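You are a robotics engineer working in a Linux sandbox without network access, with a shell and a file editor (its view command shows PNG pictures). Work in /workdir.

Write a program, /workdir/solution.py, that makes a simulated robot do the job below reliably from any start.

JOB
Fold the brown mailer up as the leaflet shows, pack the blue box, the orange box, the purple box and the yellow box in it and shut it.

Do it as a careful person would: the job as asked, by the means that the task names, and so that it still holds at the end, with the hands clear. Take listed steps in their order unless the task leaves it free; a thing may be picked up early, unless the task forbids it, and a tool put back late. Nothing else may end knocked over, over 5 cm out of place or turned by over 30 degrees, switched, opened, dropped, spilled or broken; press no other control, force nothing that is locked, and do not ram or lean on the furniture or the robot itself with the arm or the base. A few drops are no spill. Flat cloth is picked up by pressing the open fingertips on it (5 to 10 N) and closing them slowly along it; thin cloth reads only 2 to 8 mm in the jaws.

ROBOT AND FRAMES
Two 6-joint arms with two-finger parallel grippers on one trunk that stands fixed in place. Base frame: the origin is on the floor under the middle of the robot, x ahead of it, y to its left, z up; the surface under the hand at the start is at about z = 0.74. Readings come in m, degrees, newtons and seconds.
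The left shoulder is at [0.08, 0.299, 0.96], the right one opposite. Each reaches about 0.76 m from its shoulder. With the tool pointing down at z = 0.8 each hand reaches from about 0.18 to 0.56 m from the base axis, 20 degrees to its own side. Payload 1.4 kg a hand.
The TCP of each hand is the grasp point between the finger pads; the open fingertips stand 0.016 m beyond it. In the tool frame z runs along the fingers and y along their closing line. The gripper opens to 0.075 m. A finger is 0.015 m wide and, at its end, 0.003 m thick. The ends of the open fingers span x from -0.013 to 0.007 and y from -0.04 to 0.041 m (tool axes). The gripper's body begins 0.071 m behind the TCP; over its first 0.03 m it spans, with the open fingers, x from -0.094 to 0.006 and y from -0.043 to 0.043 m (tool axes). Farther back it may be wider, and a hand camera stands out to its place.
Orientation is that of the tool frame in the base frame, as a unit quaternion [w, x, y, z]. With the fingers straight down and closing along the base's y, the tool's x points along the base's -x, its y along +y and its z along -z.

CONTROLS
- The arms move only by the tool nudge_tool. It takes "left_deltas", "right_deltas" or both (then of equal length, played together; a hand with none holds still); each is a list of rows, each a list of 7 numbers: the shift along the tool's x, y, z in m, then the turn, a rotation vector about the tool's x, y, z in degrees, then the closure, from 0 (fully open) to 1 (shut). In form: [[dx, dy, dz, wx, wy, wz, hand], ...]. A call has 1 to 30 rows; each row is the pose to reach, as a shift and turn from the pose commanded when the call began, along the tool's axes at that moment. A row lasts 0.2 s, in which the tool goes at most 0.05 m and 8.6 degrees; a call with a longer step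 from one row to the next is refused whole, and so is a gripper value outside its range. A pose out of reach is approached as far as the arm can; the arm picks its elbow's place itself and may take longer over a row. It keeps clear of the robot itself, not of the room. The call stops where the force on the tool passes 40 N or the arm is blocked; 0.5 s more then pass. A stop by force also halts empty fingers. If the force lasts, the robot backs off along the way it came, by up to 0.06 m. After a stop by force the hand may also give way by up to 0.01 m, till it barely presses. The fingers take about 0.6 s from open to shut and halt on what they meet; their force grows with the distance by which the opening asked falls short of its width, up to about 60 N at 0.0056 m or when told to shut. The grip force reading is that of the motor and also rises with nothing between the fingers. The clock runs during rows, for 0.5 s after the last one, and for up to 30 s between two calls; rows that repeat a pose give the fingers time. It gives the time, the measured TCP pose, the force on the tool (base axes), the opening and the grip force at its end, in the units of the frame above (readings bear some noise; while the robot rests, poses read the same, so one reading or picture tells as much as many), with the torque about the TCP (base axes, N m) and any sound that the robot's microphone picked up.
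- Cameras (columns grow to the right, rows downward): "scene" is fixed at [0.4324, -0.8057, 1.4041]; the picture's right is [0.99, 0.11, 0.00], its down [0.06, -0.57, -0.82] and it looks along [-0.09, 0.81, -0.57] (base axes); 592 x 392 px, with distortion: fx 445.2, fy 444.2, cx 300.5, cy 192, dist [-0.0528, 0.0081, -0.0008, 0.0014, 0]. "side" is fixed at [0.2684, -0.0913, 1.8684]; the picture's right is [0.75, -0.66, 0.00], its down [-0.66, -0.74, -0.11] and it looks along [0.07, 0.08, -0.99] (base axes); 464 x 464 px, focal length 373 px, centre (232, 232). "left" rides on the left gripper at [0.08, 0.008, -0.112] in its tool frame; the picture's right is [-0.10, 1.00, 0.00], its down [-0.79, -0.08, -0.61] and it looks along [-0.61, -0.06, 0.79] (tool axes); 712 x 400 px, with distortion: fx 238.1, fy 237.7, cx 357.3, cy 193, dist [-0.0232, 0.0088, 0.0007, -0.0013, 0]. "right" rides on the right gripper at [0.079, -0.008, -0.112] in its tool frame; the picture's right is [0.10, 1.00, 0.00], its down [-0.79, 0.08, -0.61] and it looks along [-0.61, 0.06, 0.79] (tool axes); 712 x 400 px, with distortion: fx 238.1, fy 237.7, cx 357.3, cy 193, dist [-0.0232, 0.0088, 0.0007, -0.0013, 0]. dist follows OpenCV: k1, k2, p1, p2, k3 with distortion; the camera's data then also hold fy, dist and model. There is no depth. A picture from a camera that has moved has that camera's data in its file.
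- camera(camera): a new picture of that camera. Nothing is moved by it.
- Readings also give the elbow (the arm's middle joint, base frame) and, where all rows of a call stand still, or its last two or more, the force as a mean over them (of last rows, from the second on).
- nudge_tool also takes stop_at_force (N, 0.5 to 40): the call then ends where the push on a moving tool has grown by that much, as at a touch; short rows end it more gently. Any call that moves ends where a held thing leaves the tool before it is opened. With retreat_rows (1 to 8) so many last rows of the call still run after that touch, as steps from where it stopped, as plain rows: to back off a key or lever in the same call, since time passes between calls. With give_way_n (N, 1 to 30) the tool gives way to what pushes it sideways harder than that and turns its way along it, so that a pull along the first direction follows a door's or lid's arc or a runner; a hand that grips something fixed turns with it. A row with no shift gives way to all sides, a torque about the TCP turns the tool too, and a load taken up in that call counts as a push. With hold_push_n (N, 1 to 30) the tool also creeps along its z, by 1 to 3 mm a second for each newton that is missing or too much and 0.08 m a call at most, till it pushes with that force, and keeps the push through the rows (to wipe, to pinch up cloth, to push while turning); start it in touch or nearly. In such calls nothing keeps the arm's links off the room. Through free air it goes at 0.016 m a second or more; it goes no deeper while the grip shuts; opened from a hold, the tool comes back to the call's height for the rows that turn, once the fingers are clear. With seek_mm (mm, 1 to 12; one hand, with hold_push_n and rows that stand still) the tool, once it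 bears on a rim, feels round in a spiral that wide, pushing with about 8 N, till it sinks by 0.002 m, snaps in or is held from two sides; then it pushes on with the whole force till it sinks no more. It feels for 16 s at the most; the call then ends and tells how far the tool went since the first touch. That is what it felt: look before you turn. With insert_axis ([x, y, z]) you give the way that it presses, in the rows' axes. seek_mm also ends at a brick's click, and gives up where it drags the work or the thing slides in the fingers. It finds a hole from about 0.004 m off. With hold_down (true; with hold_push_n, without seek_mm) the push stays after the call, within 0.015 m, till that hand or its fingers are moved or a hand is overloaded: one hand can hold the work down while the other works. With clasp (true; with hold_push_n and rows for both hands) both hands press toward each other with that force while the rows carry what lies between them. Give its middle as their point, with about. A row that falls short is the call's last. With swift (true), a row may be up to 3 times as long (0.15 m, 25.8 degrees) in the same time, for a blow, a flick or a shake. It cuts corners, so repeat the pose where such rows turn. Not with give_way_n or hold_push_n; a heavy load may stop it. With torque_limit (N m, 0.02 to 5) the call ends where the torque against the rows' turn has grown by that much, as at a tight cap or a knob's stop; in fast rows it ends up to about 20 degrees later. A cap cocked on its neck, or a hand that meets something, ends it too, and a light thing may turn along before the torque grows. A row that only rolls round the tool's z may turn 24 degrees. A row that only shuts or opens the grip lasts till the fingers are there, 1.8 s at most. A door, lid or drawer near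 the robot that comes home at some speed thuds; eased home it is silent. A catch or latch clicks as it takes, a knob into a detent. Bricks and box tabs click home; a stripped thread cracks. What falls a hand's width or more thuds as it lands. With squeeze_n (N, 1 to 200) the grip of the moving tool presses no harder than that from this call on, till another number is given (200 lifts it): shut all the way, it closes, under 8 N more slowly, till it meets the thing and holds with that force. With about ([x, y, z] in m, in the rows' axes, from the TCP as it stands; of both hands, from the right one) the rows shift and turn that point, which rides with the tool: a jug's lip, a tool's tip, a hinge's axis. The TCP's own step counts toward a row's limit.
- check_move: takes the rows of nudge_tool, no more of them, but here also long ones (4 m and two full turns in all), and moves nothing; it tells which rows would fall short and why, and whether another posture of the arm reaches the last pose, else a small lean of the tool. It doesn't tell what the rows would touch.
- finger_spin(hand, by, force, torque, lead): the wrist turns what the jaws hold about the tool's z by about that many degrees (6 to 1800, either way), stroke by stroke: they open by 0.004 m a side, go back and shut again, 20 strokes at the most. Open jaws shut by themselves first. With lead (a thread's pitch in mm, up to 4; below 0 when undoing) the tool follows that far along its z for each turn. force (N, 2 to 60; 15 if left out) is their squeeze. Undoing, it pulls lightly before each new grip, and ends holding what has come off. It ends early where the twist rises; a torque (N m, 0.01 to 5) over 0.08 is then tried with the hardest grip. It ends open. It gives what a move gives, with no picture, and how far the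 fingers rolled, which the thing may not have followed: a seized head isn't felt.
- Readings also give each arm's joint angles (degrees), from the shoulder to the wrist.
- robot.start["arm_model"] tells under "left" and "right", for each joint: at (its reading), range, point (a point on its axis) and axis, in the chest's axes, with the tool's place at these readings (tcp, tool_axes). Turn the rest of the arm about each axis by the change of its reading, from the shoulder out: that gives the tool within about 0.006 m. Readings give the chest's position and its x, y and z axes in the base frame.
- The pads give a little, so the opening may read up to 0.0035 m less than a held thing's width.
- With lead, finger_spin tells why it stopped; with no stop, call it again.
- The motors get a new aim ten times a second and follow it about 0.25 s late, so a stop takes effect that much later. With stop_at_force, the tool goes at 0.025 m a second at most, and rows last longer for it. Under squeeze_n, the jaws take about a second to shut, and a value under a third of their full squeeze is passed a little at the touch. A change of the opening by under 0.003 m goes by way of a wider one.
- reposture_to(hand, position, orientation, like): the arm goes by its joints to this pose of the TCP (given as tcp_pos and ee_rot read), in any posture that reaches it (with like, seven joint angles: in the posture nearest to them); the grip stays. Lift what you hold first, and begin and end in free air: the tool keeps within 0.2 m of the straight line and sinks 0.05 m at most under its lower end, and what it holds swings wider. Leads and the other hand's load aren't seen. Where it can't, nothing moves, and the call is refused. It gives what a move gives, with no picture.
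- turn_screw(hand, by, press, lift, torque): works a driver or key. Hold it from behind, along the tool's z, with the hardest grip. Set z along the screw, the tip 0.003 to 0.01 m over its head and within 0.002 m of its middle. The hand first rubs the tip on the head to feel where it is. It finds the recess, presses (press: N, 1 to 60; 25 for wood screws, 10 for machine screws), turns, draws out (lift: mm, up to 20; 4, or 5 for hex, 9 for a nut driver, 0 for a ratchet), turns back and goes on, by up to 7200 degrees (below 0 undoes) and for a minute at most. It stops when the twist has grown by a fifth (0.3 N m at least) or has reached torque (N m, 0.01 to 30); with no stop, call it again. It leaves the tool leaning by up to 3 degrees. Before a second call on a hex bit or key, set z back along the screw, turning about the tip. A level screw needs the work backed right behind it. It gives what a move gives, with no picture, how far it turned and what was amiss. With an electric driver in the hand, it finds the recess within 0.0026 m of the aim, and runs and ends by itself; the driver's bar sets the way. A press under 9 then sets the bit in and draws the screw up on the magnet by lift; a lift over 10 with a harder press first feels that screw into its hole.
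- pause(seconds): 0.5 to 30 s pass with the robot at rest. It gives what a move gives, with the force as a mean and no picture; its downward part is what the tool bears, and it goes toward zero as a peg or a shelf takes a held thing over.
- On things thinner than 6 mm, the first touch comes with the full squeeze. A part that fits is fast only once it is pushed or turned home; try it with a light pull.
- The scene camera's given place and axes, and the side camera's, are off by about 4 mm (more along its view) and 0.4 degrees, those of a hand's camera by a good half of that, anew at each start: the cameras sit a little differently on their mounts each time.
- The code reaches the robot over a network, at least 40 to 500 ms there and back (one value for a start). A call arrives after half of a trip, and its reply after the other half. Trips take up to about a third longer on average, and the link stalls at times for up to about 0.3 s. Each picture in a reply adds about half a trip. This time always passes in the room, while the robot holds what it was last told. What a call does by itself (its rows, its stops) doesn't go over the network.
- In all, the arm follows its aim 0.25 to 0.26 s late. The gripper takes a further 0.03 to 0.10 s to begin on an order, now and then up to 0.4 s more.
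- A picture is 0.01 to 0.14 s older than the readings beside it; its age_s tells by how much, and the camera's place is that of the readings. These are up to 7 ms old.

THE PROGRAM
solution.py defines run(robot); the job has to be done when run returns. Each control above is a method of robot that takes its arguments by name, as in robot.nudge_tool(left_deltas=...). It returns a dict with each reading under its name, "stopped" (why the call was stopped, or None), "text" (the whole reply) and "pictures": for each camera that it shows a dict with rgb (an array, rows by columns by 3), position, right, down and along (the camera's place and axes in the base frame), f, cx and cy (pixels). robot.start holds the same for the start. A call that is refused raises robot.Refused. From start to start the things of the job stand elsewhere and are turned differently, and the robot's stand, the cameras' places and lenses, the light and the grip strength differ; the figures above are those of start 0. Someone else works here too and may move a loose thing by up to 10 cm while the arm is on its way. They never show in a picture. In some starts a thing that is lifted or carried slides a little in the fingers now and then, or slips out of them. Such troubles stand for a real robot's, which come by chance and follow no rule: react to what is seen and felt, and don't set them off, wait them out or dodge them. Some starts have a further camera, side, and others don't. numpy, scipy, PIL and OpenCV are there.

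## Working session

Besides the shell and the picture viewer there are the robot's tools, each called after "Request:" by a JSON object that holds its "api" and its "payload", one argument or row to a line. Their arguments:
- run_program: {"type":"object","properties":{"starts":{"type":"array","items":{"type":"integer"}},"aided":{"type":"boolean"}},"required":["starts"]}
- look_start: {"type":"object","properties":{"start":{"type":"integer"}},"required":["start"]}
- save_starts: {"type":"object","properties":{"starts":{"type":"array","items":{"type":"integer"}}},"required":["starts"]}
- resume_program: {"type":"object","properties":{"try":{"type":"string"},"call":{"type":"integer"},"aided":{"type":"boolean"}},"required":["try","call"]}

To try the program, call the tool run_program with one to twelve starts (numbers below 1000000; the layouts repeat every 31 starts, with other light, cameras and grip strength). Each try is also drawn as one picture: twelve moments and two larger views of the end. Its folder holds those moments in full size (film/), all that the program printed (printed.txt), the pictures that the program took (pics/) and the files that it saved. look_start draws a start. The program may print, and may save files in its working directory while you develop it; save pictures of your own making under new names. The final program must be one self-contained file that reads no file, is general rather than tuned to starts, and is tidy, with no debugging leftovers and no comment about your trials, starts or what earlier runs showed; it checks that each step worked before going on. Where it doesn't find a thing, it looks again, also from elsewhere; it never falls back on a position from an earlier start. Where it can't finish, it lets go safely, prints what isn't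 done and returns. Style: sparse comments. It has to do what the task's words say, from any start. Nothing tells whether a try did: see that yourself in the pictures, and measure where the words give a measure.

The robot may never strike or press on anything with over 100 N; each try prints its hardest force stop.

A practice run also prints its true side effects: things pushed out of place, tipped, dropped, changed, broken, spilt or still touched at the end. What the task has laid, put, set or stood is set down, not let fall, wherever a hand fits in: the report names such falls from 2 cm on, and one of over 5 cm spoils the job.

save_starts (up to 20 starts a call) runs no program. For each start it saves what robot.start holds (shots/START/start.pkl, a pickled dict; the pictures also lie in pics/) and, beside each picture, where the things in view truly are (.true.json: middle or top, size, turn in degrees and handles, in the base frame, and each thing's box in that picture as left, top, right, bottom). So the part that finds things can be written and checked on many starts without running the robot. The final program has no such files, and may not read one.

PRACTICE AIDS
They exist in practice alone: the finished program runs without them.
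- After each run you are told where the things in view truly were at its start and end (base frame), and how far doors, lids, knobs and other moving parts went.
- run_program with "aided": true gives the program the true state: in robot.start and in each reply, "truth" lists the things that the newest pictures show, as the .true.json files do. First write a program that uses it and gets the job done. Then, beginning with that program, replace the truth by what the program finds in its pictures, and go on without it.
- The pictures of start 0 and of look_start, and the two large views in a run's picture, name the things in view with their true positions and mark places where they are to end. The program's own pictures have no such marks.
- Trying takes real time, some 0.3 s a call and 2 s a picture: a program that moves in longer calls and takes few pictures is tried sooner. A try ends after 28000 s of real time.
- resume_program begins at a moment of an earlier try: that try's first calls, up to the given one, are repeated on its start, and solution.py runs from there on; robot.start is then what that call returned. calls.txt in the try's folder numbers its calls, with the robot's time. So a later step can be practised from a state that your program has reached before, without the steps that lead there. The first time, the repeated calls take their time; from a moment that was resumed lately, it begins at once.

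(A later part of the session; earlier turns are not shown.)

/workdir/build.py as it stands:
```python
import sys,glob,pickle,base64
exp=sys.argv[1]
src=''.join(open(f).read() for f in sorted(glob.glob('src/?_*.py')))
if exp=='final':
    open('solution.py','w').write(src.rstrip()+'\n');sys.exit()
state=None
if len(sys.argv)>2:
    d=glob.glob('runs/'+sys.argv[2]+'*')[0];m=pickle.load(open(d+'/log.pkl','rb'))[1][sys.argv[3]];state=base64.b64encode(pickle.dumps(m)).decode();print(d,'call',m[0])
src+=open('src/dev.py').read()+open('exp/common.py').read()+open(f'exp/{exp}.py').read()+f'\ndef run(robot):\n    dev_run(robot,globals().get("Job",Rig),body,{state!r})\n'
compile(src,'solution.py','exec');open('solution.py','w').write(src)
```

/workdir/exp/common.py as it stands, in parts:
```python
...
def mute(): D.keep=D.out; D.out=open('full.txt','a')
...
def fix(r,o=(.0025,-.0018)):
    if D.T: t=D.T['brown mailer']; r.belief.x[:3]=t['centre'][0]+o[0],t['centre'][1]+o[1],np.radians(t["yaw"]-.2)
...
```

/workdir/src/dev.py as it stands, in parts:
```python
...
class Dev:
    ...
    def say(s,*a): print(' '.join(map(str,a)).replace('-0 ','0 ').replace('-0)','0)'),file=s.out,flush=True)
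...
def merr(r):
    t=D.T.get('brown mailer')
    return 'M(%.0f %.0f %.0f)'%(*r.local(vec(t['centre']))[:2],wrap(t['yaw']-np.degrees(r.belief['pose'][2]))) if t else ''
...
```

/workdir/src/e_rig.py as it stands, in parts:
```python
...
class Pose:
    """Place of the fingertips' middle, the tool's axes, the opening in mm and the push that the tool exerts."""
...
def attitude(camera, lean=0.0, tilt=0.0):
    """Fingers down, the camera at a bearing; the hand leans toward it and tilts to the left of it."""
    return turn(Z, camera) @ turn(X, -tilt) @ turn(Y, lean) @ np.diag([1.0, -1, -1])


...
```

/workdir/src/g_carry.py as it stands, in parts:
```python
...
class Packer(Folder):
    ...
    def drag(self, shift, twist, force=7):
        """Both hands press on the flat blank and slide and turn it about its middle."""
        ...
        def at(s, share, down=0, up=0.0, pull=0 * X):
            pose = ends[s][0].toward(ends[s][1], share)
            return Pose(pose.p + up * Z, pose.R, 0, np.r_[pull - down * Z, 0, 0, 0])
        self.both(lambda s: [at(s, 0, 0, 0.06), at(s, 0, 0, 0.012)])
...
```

Request:
{"api": "run_program", "payload": {
  "starts": [4,28,30,16,20,14],
  "aided": true
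}}

```text
start 4: the program ran to its end; ended at 301 s after 234 calls; force stops 0; side effects: none; picture: runs/075_start4/film.png
truly, at the start (base frame, m): brown mailer middle [0.295, -0.005, 0.741], turned -83.0 degrees; blue box middle [0.448, 0.279, 0.757], turned -79.0 degrees; brown mailer inside top [0.299, -0.004, 0.743], turned -83.0 degrees; orange box middle [0.321, 0.304, 0.754], turned 77.0 degrees; purple box middle [0.204, -0.248, 0.754], turned 33.0 degrees; yellow box middle [0.406, -0.206, 0.751], turned 57.0 degrees; brown mailer right front ear middle [0.229, -0.139, 0.741], turned to -0.0 degrees (shut 90.0, open 0.0); brown mailer right outer wall middle [0.312, -0.135, 0.741], turned to -0.0 degrees (shut 90.0, open 0.0); brown mailer right wall top middle [0.316, -0.165, 0.741], turned to 0.0 degrees (shut 90.0, open 0.0); brown mailer front wall middle [0.212, -0.016, 0.741], turned to 0.0 degrees (shut 90.0, open 0.0); brown mailer right inner wall middle [0.32, -0.196, 0.741], turned to 0.0 degrees (shut 90.0, open 0.0); brown mailer right back ear middle [0.393, -0.118, 0.741], turned to 0.0 degrees (shut 90.0, open 0.0); brown mailer back wall middle [0.378, 0.006, 0.741], turned to -0.0 degrees (shut 90.0, open 0.0); brown mailer left front ear middle [0.197, 0.108, 0.741], turned to -0.0 degrees (shut 90.0, open 0.0); brown mailer right lid wing middle [0.476, -0.094, 0.741], turned to 0.0 degrees (shut 90.0, open 0.0); brown mailer left outer wall middle [0.278, 0.125, 0.741], turned to -0.0 degrees (shut 90.0, open 0.0)
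truly, at the end (base frame, m): brown mailer middle [0.348, 0.0, 0.742], turned -87.0 degrees; blue box middle [0.49, 0.451, 0.757], turned 1.0 degrees; brown mailer inside top [0.352, 0.0, 0.743], turned -87.0 degrees; orange box middle [0.366, 0.449, 0.754], turned -179.0 degrees; purple box middle [0.372, -0.441, 0.754], turned 17.0 degrees; yellow box middle [0.498, -0.444, 0.751], turned 0.0 degrees; brown mailer left back ear middle [0.424, 0.129, 0.742], turned to 0.2 degrees (shut 90.0, open 0.0); brown mailer right back ear middle [0.438, -0.12, 0.742], turned to 0.1 degrees (shut 90.0, open 0.0); brown mailer right outer wall middle [0.356, -0.131, 0.742], turned to 0.0 degrees (shut 90.0, open 0.0); brown mailer left lid wing middle [0.509, 0.121, 0.742], turned to 0.1 degrees (shut 90.0, open 0.0); brown mailer left outer wall middle [0.341, 0.131, 0.742], turned to 0.1 degrees (shut 90.0, open 0.0); brown mailer back wall middle [0.432, 0.005, 0.741], turned to 0.0 degrees (shut 90.0, open 0.0); brown mailer right wall top middle [0.358, -0.162, 0.742], turned to -0.0 degrees (shut 90.0, open 0.0); brown mailer right lid wing middle [0.522, -0.102, 0.742], turned to 0.2 degrees (shut 90.0, open 0.0); brown mailer left wall top middle [0.339, 0.162, 0.742], turned to -0.0 degrees (shut 90.0, open 0.0); brown mailer right inner wall middle [0.359, -0.192, 0.742], turned to -0.0 degrees (shut 90.0, open 0.0)
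truly, parts that move: brown mailer right front ear turns from 90 (shut) to 0 (open) degrees: -0 at the start, -0 to -0 on the way, 0 at the end; brown mailer right outer wall turns from 90 (shut) to 0 (open) degrees: -0 at the start, -0 to 0.1 on the way, 0 at the end; brown mailer right wall top turns from 90 (shut) to 0 (open) degrees: 0 at the start, 0 to 0 on the way, -0 at the end; brown mailer front wall turns from 90 (shut) to 0 (open) degrees: 0 at the start, 0 to 0 on the way, 0 at the end; brown mailer right inner wall turns from 90 (shut) to 0 (open) degrees: 0 at the start, 0 to 0 on the way, -0 at the end; brown mailer right back ear turns from 90 (shut) to 0 (open) degrees: 0 at the start, 0 to 0.1 on the way, 0.1 at the end; brown mailer back wall turns from 90 (shut) to 0 (open) degrees: -0 at the start, -0 to 0.1 on the way, 0 at the end; brown mailer left front ear turns from 90 (shut) to 0 (open) degrees: -0 at the start, -0 to -0 on the way, 0 at the end

start 28: the program ran to its end; ended at 379 s after 240 calls; force stops 0; side effects: none; picture: runs/075_start28/film.png
truly, at the start (base frame, m): brown mailer middle [0.378, -0.059, 0.741], turned 149.0 degrees; blue box middle [0.323, 0.246, 0.757], turned -15.0 degrees; brown mailer inside top [0.376, -0.062, 0.743], turned 149.0 degrees; orange box middle [0.459, 0.124, 0.754], turned 152.0 degrees; purple box middle [0.545, -0.36, 0.754], turned 120.0 degrees; yellow box middle [0.244, -0.381, 0.751], turned -63.0 degrees; brown mailer right wall top middle [0.239, 0.025, 0.741], turned to 0.0 degrees (shut 90.0, open 0.0); brown mailer right outer wall middle [0.265, 0.009, 0.741], turned to -0.0 degrees (shut 90.0, open 0.0); brown mailer lid middle [0.292, -0.201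, 0.741], turned to -0.0 degrees (shut 90.0, open 0.0); brown mailer right front ear middle [0.313, 0.077, 0.741], turned to -0.0 degrees (shut 90.0, open 0.0); brown mailer right inner wall middle [0.213, 0.04, 0.741], turned to 0.0 degrees (shut 90.0, open 0.0); brown mailer tuck flap middle [0.252, -0.269, 0.741], turned to -0.0 degrees (shut 90.0, open 0.0); brown mailer left lid wing middle [0.388, -0.26, 0.741], turned to 0.0 degrees (shut 90.0, open 0.0); brown mailer back wall middle [0.335, -0.131, 0.741], turned to -0.0 degrees (shut 90.0, open 0.0); brown mailer right back ear middle [0.228, -0.065, 0.741], turned to 0.0 degrees (shut 90.0, open 0.0); brown mailer left back ear middle [0.442, -0.194, 0.741], turned to 0.0 degrees (shut 90.0, open 0.0)
truly, at the end (base frame, m): brown mailer middle [0.396, 0.019, 0.742], turned 177.0 degrees; blue box middle [0.361, 0.446, 0.757], turned 0.0 degrees; brown mailer inside top [0.396, 0.015, 0.743], turned 177.0 degrees; orange box middle [0.486, 0.447, 0.754], turned 180.0 degrees; purple box middle [0.482, -0.451, 0.754], turned 180.0 degrees; yellow box middle [0.369, -0.435, 0.751], turned -156.0 degrees; brown mailer back wall middle [0.392, -0.065, 0.742], turned to -0.0 degrees (shut 90.0, open 0.0); brown mailer front wall middle [0.4, 0.102, 0.741], turned to 0.0 degrees (shut 90.0, open 0.0); brown mailer lid middle [0.387, -0.147, 0.742], turned to 0.0 degrees (shut 90.0, open 0.0); brown mailer right front ear middle [0.276, 0.108, 0.742], turned to 0.3 degrees (shut 90.0, open 0.0); brown mailer right outer wall middle [0.265, 0.026, 0.742], turned to 0.1 degrees (shut 90.0, open 0.0); brown mailer left back ear middle [0.516, -0.07, 0.742], turned to 0.5 degrees (shut 90.0, open 0.0); brown mailer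 left lid wing middle [0.499, -0.154, 0.742], turned to 0.5 degrees (shut 90.0, open 0.0); brown mailer right wall top middle [0.234, 0.027, 0.742], turned to -0.0 degrees (shut 90.0, open 0.0); brown mailer tuck flap middle [0.383, -0.226, 0.742], turned to 0.3 degrees (shut 90.0, open 0.0); brown mailer right back ear middle [0.267, -0.057, 0.742], turned to 0.6 degrees (shut 90.0, open 0.0)
truly, parts that move: brown mailer right wall top turns from 90 (shut) to 0 (open) degrees: 0 at the start, 0 to 0 on the way, -0 at the end; brown mailer right outer wall turns from 90 (shut) to 0 (open) degrees: -0 at the start, -0 to 0.2 on the way, 0.1 at the end; brown mailer lid turns from 90 (shut) to 0 (open) degrees: -0 at the start, -0 to 0.2 on the way, 0 at the end; brown mailer right front ear turns from 90 (shut) to 0 (open) degrees: -0 at the start, -0 to 0.3 on the way, 0.3 at the end; brown mailer right inner wall turns from 90 (shut) to 0 (open) degrees: 0 at the start, 0 to 0 on the way, -0 at the end; brown mailer tuck flap turns from 90 (shut) to 0 (open) degrees: -0 at the start, -0 to 0.3 on the way, 0.3 at the end; brown mailer left lid wing turns from 90 (shut) to 0 (open) degrees: 0 at the start, 0 to 0.5 on the way, 0.5 at the end; brown mailer back wall turns from 90 (shut) to 0 (open) degrees: -0 at the start, -0.2 to 0.1 on the way, -0 at the end

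start 30: the program ran to its end; ended at 333 s after 234 calls; force stops 0; side effects: none; picture: runs/075_start30/film.png
truly, at the start (base frame, m): brown mailer middle [0.451, 0.077, 0.741], turned 94.0 degrees; blue box middle [0.452, 0.384, 0.757], turned -136.0 degrees; brown mailer inside top [0.447, 0.076, 0.743], turned 94.0 degrees; orange box middle [0.295, 0.353, 0.754], turned -57.0 degrees; purple box middle [0.413, -0.301, 0.754], turned -93.0 degrees; yellow box middle [0.273, -0.14, 0.751], turned -2.0 degrees; brown mailer left lid wing middle [0.291, -0.047, 0.741], turned to 0.0 degrees (shut 90.0, open 0.0); brown mailer left back ear middle [0.377, -0.053, 0.741], turned to 0.0 degrees (shut 90.0, open 0.0); brown mailer left wall top middle [0.462, -0.085, 0.741], turned to 0.0 degrees (shut 90.0, open 0.0); brown mailer left outer wall middle [0.46, -0.054, 0.741], turned to -0.0 degrees (shut 90.0, open 0.0); brown mailer left inner wall middle [0.464, -0.115, 0.741], turned to 0.0 degrees (shut 90.0, open 0.0); brown mailer lid middle [0.285, 0.065, 0.741], turned to -0.0 degrees (shut 90.0, open 0.0); brown mailer back wall middle [0.367, 0.071, 0.741], turned to -0.0 degrees (shut 90.0, open 0.0); brown mailer tuck flap middle [0.206, 0.06, 0.741], turned to -0.0 degrees (shut 90.0, open 0.0); brown mailer right back ear middle [0.36, 0.195, 0.741], turned to 0.0 degrees (shut 90.0, open 0.0); brown mailer right lid wing middle [0.276, 0.177, 0.741], turned to 0.0 degrees (shut 90.0, open 0.0)
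truly, at the end (base frame, m): brown mailer middle [0.447, 0.043, 0.742], turned 136.0 degrees; blue box middle [0.369, 0.44, 0.757], turned 179.0 degrees; brown mailer inside top [0.444, 0.04, 0.743], turned 136.0 degrees; orange box middle [0.492, 0.44, 0.754], turned 1.0 degrees; purple box middle [0.36, -0.455, 0.754], turned -1.0 degrees; yellow box middle [0.48, -0.457, 0.751], turned 29.0 degrees; brown mailer left back ear middle [0.481, -0.103, 0.742], turned to 0.1 degrees (shut 90.0, open 0.0); brown mailer right outer wall middle [0.352, 0.133, 0.742], turned to 0.0 degrees (shut 90.0, open 0.0); brown mailer left lid wing middle [0.413, -0.156, 0.742], turned to 0.4 degrees (shut 90.0, open 0.0); brown mailer right wall top middle [0.33, 0.154, 0.742], turned to 0.0 degrees (shut 90.0, open 0.0); brown mailer right back ear middle [0.3, 0.069, 0.742], turned to 0.3 degrees (shut 90.0, open 0.0); brown mailer left outer wall middle [0.542, -0.047, 0.742], turned to 0.1 degrees (shut 90.0, open 0.0); brown mailer back wall middle [0.389, -0.018, 0.742], turned to -0.0 degrees (shut 90.0, open 0.0); brown mailer right front ear middle [0.414, 0.189, 0.742], turned to 0.0 degrees (shut 90.0, open 0.0); brown mailer left wall top middle [0.564, -0.069, 0.742], turned to 0.2 degrees (shut 90.0, open 0.0); brown mailer front wall middle [0.505, 0.104, 0.742], turned to 0.3 degrees (shut 90.0, open 0.0)
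truly, parts that move: brown mailer left lid wing turns from 90 (shut) to 0 (open) degrees: 0 at the start, 0 to 0.5 on the way, 0.4 at the end; brown mailer left back ear turns from 90 (shut) to 0 (open) degrees: 0 at the start, -0.1 to 0.2 on the way, 0.1 at the end; brown mailer left wall top turns from 90 (shut) to 0 (open) degrees: 0 at the start, 0 to 0.4 on the way, 0.2 at the end; brown mailer left outer wall turns from 90 (shut) to 0 (open) degrees: -0 at the start, -0 to 0.2 on the way, 0.1 at the end; brown mailer left inner wall turns from 90 (shut) to 0 (open) degrees: 0 at the start, 0 to 0 on the way, -0 at the end; brown mailer lid turns from 90 (shut) to 0 (open) degrees: -0 at the start, -0.1 to 0.1 on the way, 0 at the end; brown mailer back wall turns from 90 (shut) to 0 (open) degrees: -0 at the start, -0 to 0.1 on the way, -0 at the end; brown mailer tuck flap turns from 90 (shut) to 0 (open) degrees: -0 at the start, -0 to -0 on the way, 0 at the end

start 16: the program ran to its end; ended at 216 s after 135 calls; force stops 0; side effects: none; picture: runs/075_start16/film.png
truly, at the start (base frame, m): brown mailer middle [0.4, -0.049, 0.741], turned -89.0 degrees; blue box middle [0.457, 0.328, 0.757], turned 102.0 degrees; brown mailer inside top [0.404, -0.049, 0.743], turned -89.0 degrees; orange box middle [0.673, 0.11, 0.754], turned -122.0 degrees; purple box middle [0.667, -0.241, 0.754], turned -167.0 degrees; yellow box middle [0.552, -0.227, 0.751], turned 33.0 degrees; brown mailer right front ear middle [0.32, -0.175, 0.741], turned to -0.0 degrees (shut 90.0, open 0.0); brown mailer right outer wall middle [0.402, -0.18, 0.741], turned to 0.0 degrees (shut 90.0, open 0.0); brown mailer right wall top middle [0.403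, -0.211, 0.741], turned to 0.0 degrees (shut 90.0, open 0.0); brown mailer front wall middle [0.316, -0.05, 0.741], turned to -0.0 degrees (shut 90.0, open 0.0); brown mailer right inner wall middle [0.403, -0.241, 0.741], turned to 0.0 degrees (shut 90.0, open 0.0); brown mailer right back ear middle [0.485, -0.172, 0.741], turned to 0.0 degrees (shut 90.0, open 0.0); brown mailer back wall middle [0.484, -0.047, 0.741], turned to -0.0 degrees (shut 90.0, open 0.0); brown mailer left front ear middle [0.315, 0.074, 0.741], turned to -0.0 degrees (shut 90.0, open 0.0); brown mailer left outer wall middle [0.398, 0.082, 0.741], turned to -0.0 degrees (shut 90.0, open 0.0); brown mailer right lid wing middle [0.57, -0.158, 0.741], turned to 0.0 degrees (shut 90.0, open 0.0)
truly, at the end (base frame, m): brown mailer middle [0.388, -0.013, 0.742], turned -89.0 degrees; blue box middle [0.36, 0.454, 0.757], turned -179.0 degrees; brown mailer inside top [0.392, -0.013, 0.743], turned -89.0 degrees; orange box middle [0.482, 0.458, 0.754], turned 0.0 degrees; purple box middle [0.375, -0.447, 0.754], turned -179.0 degrees; yellow box middle [0.49, -0.447, 0.751], turned -1.0 degrees; brown mailer left inner wall middle [0.386, 0.179, 0.742], turned to 0.0 degrees (shut 90.0, open 0.0); brown mailer right inner wall middle [0.39, -0.205, 0.742], turned to 0.0 degrees (shut 90.0, open 0.0); brown mailer right wall top middle [0.389, -0.175, 0.742], turned to 0.0 degrees (shut 90.0, open 0.0); brown mailer left wall top middle [0.386, 0.149, 0.742], turned to 0.1 degrees (shut 90.0, open 0.0); brown mailer right outer wall middle [0.389, -0.144, 0.742], turned to 0.0 degrees (shut 90.0, open 0.0); brown mailer right front ear middle [0.306, -0.139, 0.742], turned to 0.0 degrees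 (shut 90.0, open 0.0); brown mailer left outer wall middle [0.386, 0.118, 0.742], turned to 0.1 degrees (shut 90.0, open 0.0); brown mailer left front ear middle [0.304, 0.111, 0.742], turned to 0.0 degrees (shut 90.0, open 0.0); brown mailer right back ear middle [0.472, -0.137, 0.742], turned to 0.1 degrees (shut 90.0, open 0.0); brown mailer left back ear middle [0.469, 0.112, 0.742], turned to 0.3 degrees (shut 90.0, open 0.0)
truly, parts that move: brown mailer right front ear turns from 90 (shut) to 0 (open) degrees: -0 at the start, -0 to -0 on the way, 0 at the end; brown mailer right outer wall turns from 90 (shut) to 0 (open) degrees: 0 at the start, 0 to 0.3 on the way, 0 at the end; brown mailer right wall top turns from 90 (shut) to 0 (open) degrees: 0 at the start, 0 to 0 on the way, 0 at the end; brown mailer front wall turns from 90 (shut) to 0 (open) degrees: -0 at the start, -0 to 0.1 on the way, 0.1 at the end; brown mailer right inner wall turns from 90 (shut) to 0 (open) degrees: 0 at the start, 0 to 0 on the way, 0 at the end; brown mailer right back ear turns from 90 (shut) to 0 (open) degrees: 0 at the start, 0 to 0.1 on the way, 0.1 at the end; brown mailer back wall turns from 90 (shut) to 0 (open) degrees: -0 at the start, -0 to -0 on the way, 0 at the end; brown mailer left front ear turns from 90 (shut) to 0 (open) degrees: -0 at the start, -0 to -0 on the way, 0 at the end

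start 20: the program ran to its end; ended at 168 s after 86 calls; force stops 0; side effects: none; picture: runs/075_start20/film.png
truly, at the start (base frame, m): brown mailer middle [0.435, -0.082, 0.741], turned -96.0 degrees; blue box middle [0.356, 0.226, 0.757], turned -74.0 degrees; brown mailer inside top [0.439, -0.082, 0.743], turned -96.0 degrees; orange box middle [0.506, 0.41, 0.754], turned -15.0 degrees; purple box middle [0.708, -0.268, 0.754], turned 119.0 degrees; yellow box middle [0.629, -0.376, 0.751], turned 93.0 degrees; brown mailer left front ear middle [0.366, 0.051, 0.741], turned to -0.0 degrees (shut 90.0, open 0.0); brown mailer front wall middle [0.352, -0.073, 0.741], turned to 0.0 degrees (shut 90.0, open 0.0); brown mailer left outer wall middle [0.449, 0.048, 0.741], turned to -0.0 degrees (shut 90.0, open 0.0); brown mailer left wall top middle [0.453, 0.079, 0.741], turned to 0.0 degrees (shut 90.0, open 0.0); brown mailer left inner wall middle [0.456, 0.109, 0.741], turned to 0.0 degrees (shut 90.0, open 0.0); brown mailer right inner wall middle [0.414, -0.273, 0.741], turned to 0.0 degrees (shut 90.0, open 0.0); brown mailer left back ear middle [0.531, 0.033, 0.741], turned to 0.0 degrees (shut 90.0, open 0.0); brown mailer right wall top middle [0.417, -0.243, 0.741], turned to 0.0 degrees (shut 90.0, open 0.0); brown mailer right front ear middle [0.339, -0.197, 0.741], turned to -0.0 degrees (shut 90.0, open 0.0); brown mailer back wall middle [0.519, -0.091, 0.741], turned to -0.0 degrees (shut 90.0, open 0.0)
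truly, at the end (base frame, m): brown mailer middle [0.435, -0.082, 0.741], turned -96.0 degrees; blue box middle [0.356, 0.226, 0.757], turned -74.0 degrees; brown mailer inside top [0.439, -0.082, 0.743], turned -96.0 degrees; orange box middle [0.382, 0.441, 0.754], turned 0.0 degrees; purple box middle [0.761, -0.241, 0.754], turned 127.0 degrees; yellow box middle [0.365, -0.451, 0.751], turned -2.0 degrees; brown mailer right inner wall middle [0.414, -0.273, 0.741], turned to 0.0 degrees (shut 90.0, open 0.0); brown mailer right wall top middle [0.417, -0.243, 0.741], turned to 0.0 degrees (shut 90.0, open 0.0); brown mailer right front ear middle [0.339, -0.197, 0.741], turned to -0.0 degrees (shut 90.0, open 0.0); brown mailer right outer wall middle [0.421, -0.212, 0.741], turned to -0.0 degrees (shut 90.0, open 0.0); brown mailer right back ear middle [0.504, -0.215, 0.741], turned to 0.0 degrees (shut 90.0, open 0.0); brown mailer left inner wall middle [0.456, 0.109, 0.741], turned to 0.0 degrees (shut 90.0, open 0.0); brown mailer right lid wing middle [0.59, -0.212, 0.741], turned to 0.0 degrees (shut 90.0, open 0.0); brown mailer front wall middle [0.352, -0.073, 0.741], turned to 0.0 degrees (shut 90.0, open 0.0); brown mailer left wall top middle [0.453, 0.079, 0.741], turned to 0.0 degrees (shut 90.0, open 0.0)
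truly, parts that move: brown mailer left front ear turns from 90 (shut) to 0 (open) degrees: -0 at the start, -0 to -0 on the way, -0 at the end; brown mailer front wall turns from 90 (shut) to 0 (open) degrees: 0 at the start, 0 to 0 on the way, 0 at the end; brown mailer left outer wall turns from 90 (shut) to 0 (open) degrees: -0 at the start, -0 to -0 on the way, -0 at the end; brown mailer left wall top turns from 90 (shut) to 0 (open) degrees: 0 at the start, 0 to 0 on the way, 0 at the end; brown mailer left inner wall turns from 90 (shut) to 0 (open) degrees: 0 at the start, 0 to 0 on the way, 0 at the end; brown mailer right inner wall turns from 90 (shut) to 0 (open) degrees: 0 at the start, 0 to 0 on the way, 0 at the end; brown mailer left back ear turns from 90 (shut) to 0 (open) degrees: 0 at the start, 0 to 0 on the way, 0 at the end; brown mailer right wall top turns from 90 (shut) to 0 (open) degrees: 0 at the start, 0 to 0 on the way, 0 at the end

start 14: the program ran to its end; ended at 283 s after 221 calls; force stops 0; side effects: none; picture: runs/075_start14/film.png
truly, at the start (base frame, m): brown mailer middle [0.457, 0.137, 0.741], turned -77.0 degrees; blue box middle [0.676, 0.428, 0.757], turned -152.0 degrees; brown mailer inside top [0.461, 0.137, 0.743], turned -77.0 degrees; orange box middle [0.489, 0.507, 0.754], turned 141.0 degrees; purple box middle [0.376, -0.104, 0.754], turned 103.0 degrees; yellow box middle [0.615, -0.133, 0.751], turned 7.0 degrees; brown mailer left front ear middle [0.349, 0.24, 0.741], turned to -0.0 degrees (shut 90.0, open 0.0); brown mailer left inner wall middle [0.415, 0.324, 0.741], turned to 0.0 degrees (shut 90.0, open 0.0); brown mailer left wall top middle [0.421, 0.295, 0.741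], turned to 0.0 degrees (shut 90.0, open 0.0); brown mailer left outer wall middle [0.428, 0.264, 0.741], turned to -0.0 degrees (shut 90.0, open 0.0); brown mailer front wall middle [0.375, 0.118, 0.741], turned to 0.0 degrees (shut 90.0, open 0.0); brown mailer left back ear middle [0.51, 0.276, 0.741], turned to 0.0 degrees (shut 90.0, open 0.0); brown mailer back wall middle [0.539, 0.155, 0.741], turned to -0.0 degrees (shut 90.0, open 0.0); brown mailer right front ear middle [0.403, -0.003, 0.741], turned to -0.0 degrees (shut 90.0, open 0.0); brown mailer left lid wing middle [0.596, 0.283, 0.741], turned to 0.0 degrees (shut 90.0, open 0.0); brown mailer right outer wall middle [0.485, 0.009, 0.741], turned to -0.0 degrees (shut 90.0, open 0.0)
truly, at the end (base frame, m): brown mailer middle [0.392, 0.007, 0.742], turned -91.0 degrees; blue box middle [0.366, 0.443, 0.757], turned 180.0 degrees; brown mailer inside top [0.396, 0.007, 0.743], turned -91.0 degrees; orange box middle [0.489, 0.507, 0.754], turned 141.0 degrees; purple box middle [0.486, -0.446, 0.754], turned -180.0 degrees; yellow box middle [0.369, -0.447, 0.751], turned -1.0 degrees; brown mailer right outer wall middle [0.391, -0.124, 0.742], turned to 0.0 degrees (shut 90.0, open 0.0); brown mailer right back ear middle [0.473, -0.118, 0.742], turned to 0.0 degrees (shut 90.0, open 0.0); brown mailer left back ear middle [0.477, 0.131, 0.742], turned to 0.0 degrees (shut 90.0, open 0.0); brown mailer left outer wall middle [0.394, 0.138, 0.742], turned to 0.0 degrees (shut 90.0, open 0.0); brown mailer right wall top middle [0.39, -0.154, 0.742], turned to 0.1 degrees (shut 90.0, open 0.0); brown mailer left wall top middle [0.394, 0.169, 0.742], turned to 0.0 degrees (shut 90.0, open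 0.0); brown mailer back wall middle [0.476, 0.006, 0.742], turned to 0.0 degrees (shut 90.0, open 0.0); brown mailer right inner wall middle [0.39, -0.185, 0.742], turned to 0.0 degrees (shut 90.0, open 0.0); brown mailer left inner wall middle [0.395, 0.2, 0.742], turned to 0.0 degrees (shut 90.0, open 0.0); brown mailer right front ear middle [0.308, -0.116, 0.742], turned to 0.0 degrees (shut 90.0, open 0.0)
truly, parts that move: brown mailer left front ear turns from 90 (shut) to 0 (open) degrees: -0 at the start, -0 to 0.1 on the way, 0.1 at the end; brown mailer left inner wall turns from 90 (shut) to 0 (open) degrees: 0 at the start, 0 to 0 on the way, 0 at the end; brown mailer left wall top turns from 90 (shut) to 0 (open) degrees: 0 at the start, 0 to 0 on the way, 0 at the end; brown mailer left outer wall turns from 90 (shut) to 0 (open) degrees: -0 at the start, -0 to 0.1 on the way, 0 at the end; brown mailer front wall turns from 90 (shut) to 0 (open) degrees: 0 at the start, 0 to 0.1 on the way, 0.1 at the end; brown mailer left back ear turns from 90 (shut) to 0 (open) degrees: 0 at the start, 0 to 0 on the way, 0 at the end; brown mailer back wall turns from 90 (shut) to 0 (open) degrees: -0 at the start, -0 to -0 on the way, 0 at the end; brown mailer right front ear turns from 90 (shut) to 0 (open) degrees: -0 at the start, -0 to -0 on the way, 0 at the end
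```

```bash
cd /workdir && for d in $(ls -d runs/* | tail -6); do echo $d; grep -v '^   pic\|^[0-9]* [LR](' $d/dev.txt | cut -c1-200; done
```

```text
runs/075_start14
26 survey M(0 0 1) 
o(1 3 1) p(-1 0 1) b(-2 -1 2) y(-2 1 2) far 0.7160000000000002
== mark survey 26 real 45
39 park blue M(0 0 1) 
52 park yellow M(0 0 1) 
65 park purple M(0 0 1) 
o(1 3 1) p(-1 -4 0) b(-1 7 0) y(-4 -3 1)
== mark room 65 real 108
EXC Failed('the blank would not slide into place') [('body', 1489), ('square_blank', 1248)]
== mark end 221 real 354
runs/075_start16
26 survey M(-3 -3 0) 
o(3 -6 1) p(1 -4 -1) b(5 -5 -1) y(2 -3 0) far 0.7760000000000002
== mark survey 26 real 42
39 park blue M(-3 -3 0) 
52 park purple M(-3 -3 0) 
65 park yellow M(-3 -3 0) 
78 park orange M(-3 -3 0) 
o(3 -8 0) p(-10 -3 -1) b(5 -4 -1) y(-5 -3 1)
== mark room 78 real 136
[390.5 -15.6 -89.7] M(-3 -2 1) o(3 -8 0) p(-10 -3 -1) b(5 -4 -1) y(-5 -3 1)
== mark square 135 real 229
== mark end 135 real 229
runs/075_start20
26 survey M(6 5 -1) 
o(-13 8 -1) p(-2 11 5) b(-10 5 1) y(-2 11 4) far 0.7160000000000002
== mark survey 26 real 49
39 park orange M(6 5 -1) 
52 park yellow M(6 5 -1) 
86 park purple M(6 5 -1) 
EXC Failed('the purple box could not be gripped') [('body', 1488), ('make_room', 1233), ('g', 1435), ('park', 1147), ('pick', 1136)]
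== mark end 86 real 199
runs/075_start28
26 survey M(2 1 0) 
o(2 -1 -1) p(3 -1 -2) b(5 1 2) y(3 -3 -1) far 0.6320000000000001
== mark survey 26 real 47
45 park yellow M(2 1 0) 
58 park purple M(2 1 0) 
71 park blue M(2 1 0) 
84 park orange M(2 1 0) 
o(-1 3 0) p(3 1 0) b(4 4 0) y(-4 -15 -24)
== mark room 84 real 140
EXC Failed('the blank would not slide into place') [('body', 1489), ('square_blank', 1248)]
== mark end 240 real 497
runs/075_start30
26 survey M(-5 -2 -1) 
o(-5 6 -2) p(4 5 2) b(-3 7 1) y(0 2 2) far 0.6720000000000002
== mark survey 26 real 40
39 park blue M(-5 -2 -1) 
52 park orange M(-5 -2 -1) 
65 park purple M(-5 -2 -1) 
78 park yellow M(-5 -2 -1) 
o(-7 10 -1) p(5 5 1) b(-4 10 1) y(5 7 1)
== mark room 78 real 121
EXC Failed('the blank would not slide into place') [('body', 1489), ('square_blank', 1248)]
== mark end 234 real 431
runs/075_start4
26 survey M(-1 6 0) 
o(-4 -1 1) p(-8 -2 -3) b(-3 -3 -1) y(-9 -4 -1) far 0.5880000000000001
== mark survey 26 real 44
39 park orange M(-1 6 0) 
52 park blue M(-1 6 0) 
65 park purple M(-1 6 0) 
78 park yellow M(-1 6 0) 
o(-1 1 -1) p(-7 -9 13) b(-5 -1 -1) y(-13 -6 0)
== mark room 78 real 122
EXC Failed('the blank would not slide into place') [('body', 1489), ('square_blank', 1248)]
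== mark end 234 real 368
```

```bash
cd /workdir && grep -h ' drag ' runs/075_start30/full.txt | grep -v '^--' | cut -c1-100; grep -A14 -m2 -e '-- drag' runs/075_start30/full.txt | grep -v pic | cut -c1-190; echo;  grep -h ' drag ' runs/075_start14/full.txt | grep -v '^--' | cut -c1-100; grep -A14 -m1 -e '-- drag' runs/075_start14/full.txt | grep -v pic | cut -c1-190
```

```text
91 drag [ 21.  -77.5  -0. ] 42 M(-13 -2 2) 
104 drag [ 19.8 -67.   -0. ] 42 M(-11 -2 3) 
117 drag [ 18.  -58.5  -0. ] 42 M(-10 0 4) 
130 drag [ 16.7 -50.1  -0. ] 42 M(-8 1 3) 
143 drag [ 16.  -42.9  -0. ] 42 M(-7 2 2) 
156 drag [ 16.  -37.6  -0. ] 42 M(-7 2 3) 
169 drag [ 15.5 -31.8  -0. ] 42 M(-6 1 3) 
182 drag [ 14.7 -27.3  -0. ] 42 M(-5 2 3) 
195 drag [ 14.  -23.1  -0. ] 42 M(-4 3 3) 
208 drag [ 13.4 -19.4  -0. ] 42 M(-4 2 4) 
221 drag [ 11.4 -16.2  -0. ] 42 M(-4 3 3) 
234 drag [ 10.5 -13.6  -0. ] 42 M(-4 2 2) 
-- drag [ 0.  -0.1 -0. ] 42.0
84 L(79 8 17.1)e(0 -2 2)F(-1 0 1)g0 R(-79 85 13.8)e(0 0 -1)F(0 -1 1)g0 
85 L(81 8 2.0)e(1 -2 -1)F(1 3 7)g0 R(-78 87 3.4)e(1 1 0)F(1 -3 9)g0 
86 L(70 13 2.7)e(13 -12 0)F(3 -5 7)g0 R(-99 72 2.0)e(5 10 -1)F(3 4 6)g0 M(-9 -5 1 y-1) 
87 L(40 33 2.9)e(5 -6 0)F(4 -5 6)g0 R(-129 45 1.1)e(1 6 -2)F(2 6 7)g0 M(-12 -5 1 y1) 
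88 L(19 49 3.2)e(3 -2 0)F(3 -7 8)g0 R(-150 19 1.1)e(0 -1 -2)F(2 8 6)g0 M(-14 -5 2 y2) 
89 L(7 60 3.1)e(2 2 0)F(2 -4 7)g0 R(-163 5 0.5)e(0 -3 -2)F(2 9 5)g0 
90 L(7 60 3.1)e(1 2 0)F(4 -2 7)g0 R(-164 5 0.3)e(0 -4 -3)F(4 3 6)g0 
91 L(7 61 49.3)e(0 1 -4)F(0 1 -2)g0 R(-165 7 46.6)e(-1 2 -4)F(-1 2 -1)g0 
91 drag [ 21.  -77.5  -0. ] 42 M(-13 -2 2) 
92 L(125 70 148.7)e(1 0 -1)F(0 2 -2)g75 R(-276 102 148.5)e(-2 1 -1)F(1 -5 1)g75 
-- drag [ 0.  -0.1 -0. ] 42.0
97 L(78 4 17.3)e(1 -1 2)F(-1 -1 1)g0 R(-76 90 14.7)e(1 -1 0)F(-1 2 1)g0 M(-7 -4 2 y-1) 
98 L(78 5 1.7)e(2 0 -1)F(0 4 6)g0 R(-77 90 2.6)e(0 -1 0)F(0 -1 9)g0 
99 L(70 9 2.7)e(12 -12 0)F(2 -6 7)g0 R(-96 78 2.2)e(5 9 -1)F(3 4 7)g0 
100 L(45 33 2.9)e(4 -4 0)F(2 -4 7)g0 R(-123 52 1.5)e(1 5 -2)F(1 6 9)g0 M(-10 -4 2 y1) 
101 L(28 49 2.8)e(3 0 0)F(5 -4 8)g0 R(-144 26 1.3)e(-1 -3 -2)F(2 7 6)g0 M(-12 -4 2 y2) 
102 L(19 58 3.3)e(3 1 0)F(2 -6 6)g0 R(-155 13 0.7)e(0 -5 -2)F(2 11 7)g0 
103 L(19 58 3.4)e(2 1 0)F(3 -5 7)g0 R(-155 13 0.2)e(0 -5 -3)F(2 7 5)g0 
104 L(19 58 49.9)e(1 -1 -4)F(0 0 -1)g0 R(-157 14 44.9)e(-2 1 -5)F(-1 1 -1)g0 
104 drag [ 19.8 -67.   -0. ] 42 M(-11 -2 3) 
105 L(136 61 150.6)e(0 0 1)F(1 3 -1)g75 R(-261 119 149.6)e(-1 1 0)F(1 -1 0)g75 

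78 drag [ -56.3 -117.2   -0. ] -13 M(47 -43 -8) 
91 drag [-40.8 -86.2  -0. ] -5 M(69 -36 -6) 
104 drag [-10.7 -10.2  -0. ] 1 M(1 -1 0) 
117 drag [-10.3  -9.5  -0. ] 1 M(0 0 0) 
130 drag [-10.   -9.1  -0. ] 1 M(1 0 0) 
143 drag [-9.6 -8.5 -0. ] 1 M(0 -1 0) 
156 drag [-9.2 -8.3 -0. ] 1 M(0 0 0) 
169 drag [-8.9 -8.1 -0. ] 1 M(1 -1 0) 
182 drag [-8.3 -7.9 -0. ] 1 M(1 0 0) 
195 drag [-8.1 -7.4 -0. ] 1 M(0 0 0) 
208 drag [-7.9 -7.3 -0. ] 1 M(0 0 0) 
221 drag [-7.7 -7.  -0. ] 1 M(1 -1 0) 
-- drag [-0.1 -0.1 -0. ] -12.52804660885866
71 L(-88 59 17.7)e(0 1 3)F(-1 -2 2)g0 R(85 40 20.6)e(-2 2 6)F(2 -2 2)g0 
72 L(-89 58 2.4)e(-2 1 -1)F(-1 -3 8)g0 R(83 35 2.0)e(-4 -4 -1)F(2 -6 9)g0 
73 L(-64 47 3.0)e(-8 8 0)F(-3 6 6)g0 R(108 12 1.9)e(-9 3 -1)F(-5 7 2)g0 M(11 -7 1 y-2) 
74 L(-24 22 2.7)e(0 2 0)F(-3 3 6)g0 R(137 -20 1.5)e(-9 1 -2)F(-5 6 2)g0 M(39 -32 1 y-7) 
75 L(2 6 4.0)e(0 1 1)F(-3 1 6)g0 R(167 -45 3.1)e(-3 1 0)F(-4 5 3)g0 M(48 -39 1 y-7) 
76 L(14 -1 3.5)e(-5 3 0)F(-4 0 7)g0 R(182 -60 3.2)e(-4 1 0)F(-3 4 4)g0 M(50 -40 1 y-8) 
77 L(17 -3 3.7)e(-2 1 1)F(-4 1 7)g0 R(183 -62 2.8)e(-3 -1 0)F(-2 2 4)g0 
78 L(17 -5 49.6)e(-1 -2 -4)F(0 0 -2)g0 R(183 -62 50.7)e(1 -1 -2)F(2 1 -2)g0 
78 drag [ -56.3 -117.2   -0. ] -13 M(47 -43 -8) 
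79 L(-85 -71 147.7)e(-4 0 -2)F(3 3 0)g75 R(309 -158 149.1)e(-1 0 -1)F(-1 1 -2)g75 
```

```bash
cd /workdir && grep -l 'drag\|slide' exp/*.py src_v1/*.py; grep -h -A12 'def drag\|def slide' exp/*.py | head -60;  grep -h ' drag ' runs/075_start16/full.txt runs/075_start4/full.txt | grep -v '^--' | cut -c1-100
```

```text
exp/j1.py
src_v1/d_vision.py
91 drag [-17.7  51.   -0. ] -1 M(-14 -6 0) 
104 drag [-14.6  40.   -0. ] -1 M(-15 -7 0) 
117 drag [-9.5 27.7 -0. ] -1 M(-10 -5 0) 
130 drag [-7.  19.8 -0. ] -1 M(-7 -4 0) 
91 drag [73.2  0.9 -0. ] -7 M(-1 14 0) 
104 drag [65.3  0.8 -0. ] -6 M(-2 14 0) 
117 drag [56.6  0.5 -0. ] -5 M(-2 13 0) 
130 drag [49.7  0.3 -0. ] -5 M(-1 12 0) 
143 drag [44.2  0.3 -0. ] -4 M(-2 10 0) 
156 drag [39.6  0.1 -0. ] -3 M(-1 11 1) 
169 drag [35.  -0.1 -0. ] -3 M(-2 9 1) 
182 drag [31.6 -0.2 -0. ] -3 M(-2 8 1) 
195 drag [29.4 -0.1 -0. ] -3 M(-1 7 1) 
208 drag [27.3 -0.1 -0. ] -3 M(-2 9 1) 
221 drag [23.7 -0.1 -0. ] -3 M(-1 8 1) 
234 drag [22.1 -0.1 -0. ] -3 M(-2 8 0) 
```

```bash
cd /workdir && cat > exp/j2.py <<'E'
def body(r):
    k=1
    for cam,lean,tilt,gap,force in [(180,0,0,0,7),(180,0,0,40,7),(180,20,0,0,7),(180,20,0,40,7),(180,35,0,0,7),(180,-12,0,0,7),(180,20,6,0,7),(180,20,30,0,7),(180,20,0,0,3.5),(180,20,0,0,12)]:
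        fix(r,(0,0))
        def pp(s,points,twist): return [Pose(p-s*.03*Y,attitude(cam,lean,s*tilt),gap) for p in points]
        r.press_pose=pp; GAP[0]=gap
        mute(); r.drag(k*.05*Y,0,force); D.out=D.keep; k=-k
        D.say(cam,lean,tilt,gap,force,merr(r))
    del r.press_pose
GAP=[0]
E
sed -i 's/return Pose(pose.p + up \* Z, pose.R, 0, np.r_/return Pose(pose.p + up * Z, pose.R, pose.gap, np.r_/' src/g_carry.py; python3 build.py j2 075_start16 room
```

```text
runs/075_start16 call 78
```

Request:
{"api": "resume_program", "payload": {
  "try": "075_start16",
  "call": 78,
  "aided": true
}}

```text
start 16: the program ran to its end; ended at 283 s after 80 calls; force stops 0; side effects: none; picture: runs/076_start16/film.png
truly, at the start (base frame, m): brown mailer middle [0.4, -0.049, 0.741], turned -89.0 degrees; blue box middle [0.457, 0.328, 0.757], turned 102.0 degrees; brown mailer inside top [0.404, -0.049, 0.743], turned -89.0 degrees; orange box middle [0.673, 0.11, 0.754], turned -122.0 degrees; purple box middle [0.667, -0.241, 0.754], turned -167.0 degrees; yellow box middle [0.552, -0.227, 0.751], turned 33.0 degrees; brown mailer right front ear middle [0.32, -0.175, 0.741], turned to -0.0 degrees (shut 90.0, open 0.0); brown mailer right outer wall middle [0.402, -0.18, 0.741], turned to 0.0 degrees (shut 90.0, open 0.0); brown mailer right wall top middle [0.403, -0.211, 0.741], turned to 0.0 degrees (shut 90.0, open 0.0); brown mailer front wall middle [0.316, -0.05, 0.741], turned to -0.0 degrees (shut 90.0, open 0.0); brown mailer right inner wall middle [0.403, -0.241, 0.741], turned to 0.0 degrees (shut 90.0, open 0.0); brown mailer right back ear middle [0.485, -0.172, 0.741], turned to 0.0 degrees (shut 90.0, open 0.0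); brown mailer back wall middle [0.484, -0.047, 0.741], turned to -0.0 degrees (shut 90.0, open 0.0); brown mailer left front ear middle [0.315, 0.074, 0.741], turned to -0.0 degrees (shut 90.0, open 0.0); brown mailer left outer wall middle [0.398, 0.082, 0.741], turned to -0.0 degrees (shut 90.0, open 0.0); brown mailer right lid wing middle [0.57, -0.158, 0.741], turned to 0.0 degrees (shut 90.0, open 0.0)
truly, at the end (base frame, m): brown mailer middle [0.406, -0.044, 0.742], turned -91.0 degrees; blue box middle [0.36, 0.454, 0.757], turned -179.0 degrees; brown mailer inside top [0.41, -0.044, 0.743], turned -91.0 degrees; orange box middle [0.482, 0.458, 0.754], turned 0.0 degrees; purple box middle [0.375, -0.447, 0.754], turned -179.0 degrees; yellow box middle [0.49, -0.447, 0.751], turned -1.0 degrees; brown mailer right outer wall middle [0.405, -0.175, 0.742], turned to -0.0 degrees (shut 90.0, open 0.0); brown mailer right wall top middle [0.404, -0.206, 0.742], turned to 1.1 degrees (shut 90.0, open 0.0); brown mailer right back ear middle [0.487, -0.169, 0.742], turned to 0.2 degrees (shut 90.0, open 0.0); brown mailer left outer wall middle [0.407, 0.087, 0.742], turned to 0.1 degrees (shut 90.0, open 0.0); brown mailer left back ear middle [0.49, 0.08, 0.742], turned to 0.3 degrees (shut 90.0, open 0.0); brown mailer right inner wall middle [0.404, -0.236, 0.742], turned to 0.1 degrees (shut 90.0, open 0.0); brown mailer left wall top middle [0.407, 0.118, 0.742], turned to 0.9 degrees (shut 90.0, open 0.0); brown mailer left inner wall middle [0.408, 0.148, 0.742], turned to 0.3 degrees (shut 90.0, open 0.0); brown mailer back wall middle [0.49, -0.045, 0.742], turned to 0.1 degrees (shut 90.0, open 0.0); brown mailer left front ear middle [0.324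, 0.082, 0.742], turned to 0.3 degrees (shut 90.0, open 0.0)
truly, parts that move: brown mailer right front ear turns from 90 (shut) to 0 (open) degrees: -0 at the start, -0 to -0 on the way, 0 at the end; brown mailer right outer wall turns from 90 (shut) to 0 (open) degrees: 0 at the start, -0.1 to 0.1 on the way, -0 at the end; brown mailer right wall top turns from 90 (shut) to 0 (open) degrees: 0 at the start, 0 to 1.1 on the way, 1.1 at the end; brown mailer front wall turns from 90 (shut) to 0 (open) degrees: -0 at the start, -0 to -0 on the way, -0 at the end; brown mailer right inner wall turns from 90 (shut) to 0 (open) degrees: 0 at the start, 0 to 0.1 on the way, 0.1 at the end; brown mailer right back ear turns from 90 (shut) to 0 (open) degrees: 0 at the start, 0 to 0.2 on the way, 0.2 at the end; brown mailer back wall turns from 90 (shut) to 0 (open) degrees: -0 at the start, -0 to 0.1 on the way, 0.1 at the end; brown mailer left front ear turns from 90 (shut) to 0 (open) degrees: -0 at the start, -0 to 0.3 on the way, 0.3 at the end
```

```bash
cd /workdir && ./lg 0
```

```text
180 0 0 0 7 M(-21 0 -1)
180 0 0 40 7 M(19 -1 1)
180 20 0 0 7 M(-31 1 -1)
180 20 0 40 7 M(32 1 0)
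180 35 0 0 7 M(-24 2 0)
180 -12 0 0 7 M(20 0 0)
180 20 6 0 7 M(-22 0 0)
180 20 30 0 7 M(29 2 -1)
180 20 0 0 3.5 M(-32 -1 0)
180 20 0 0 12 M(25 2 0)
== mark end 158 real 254
```

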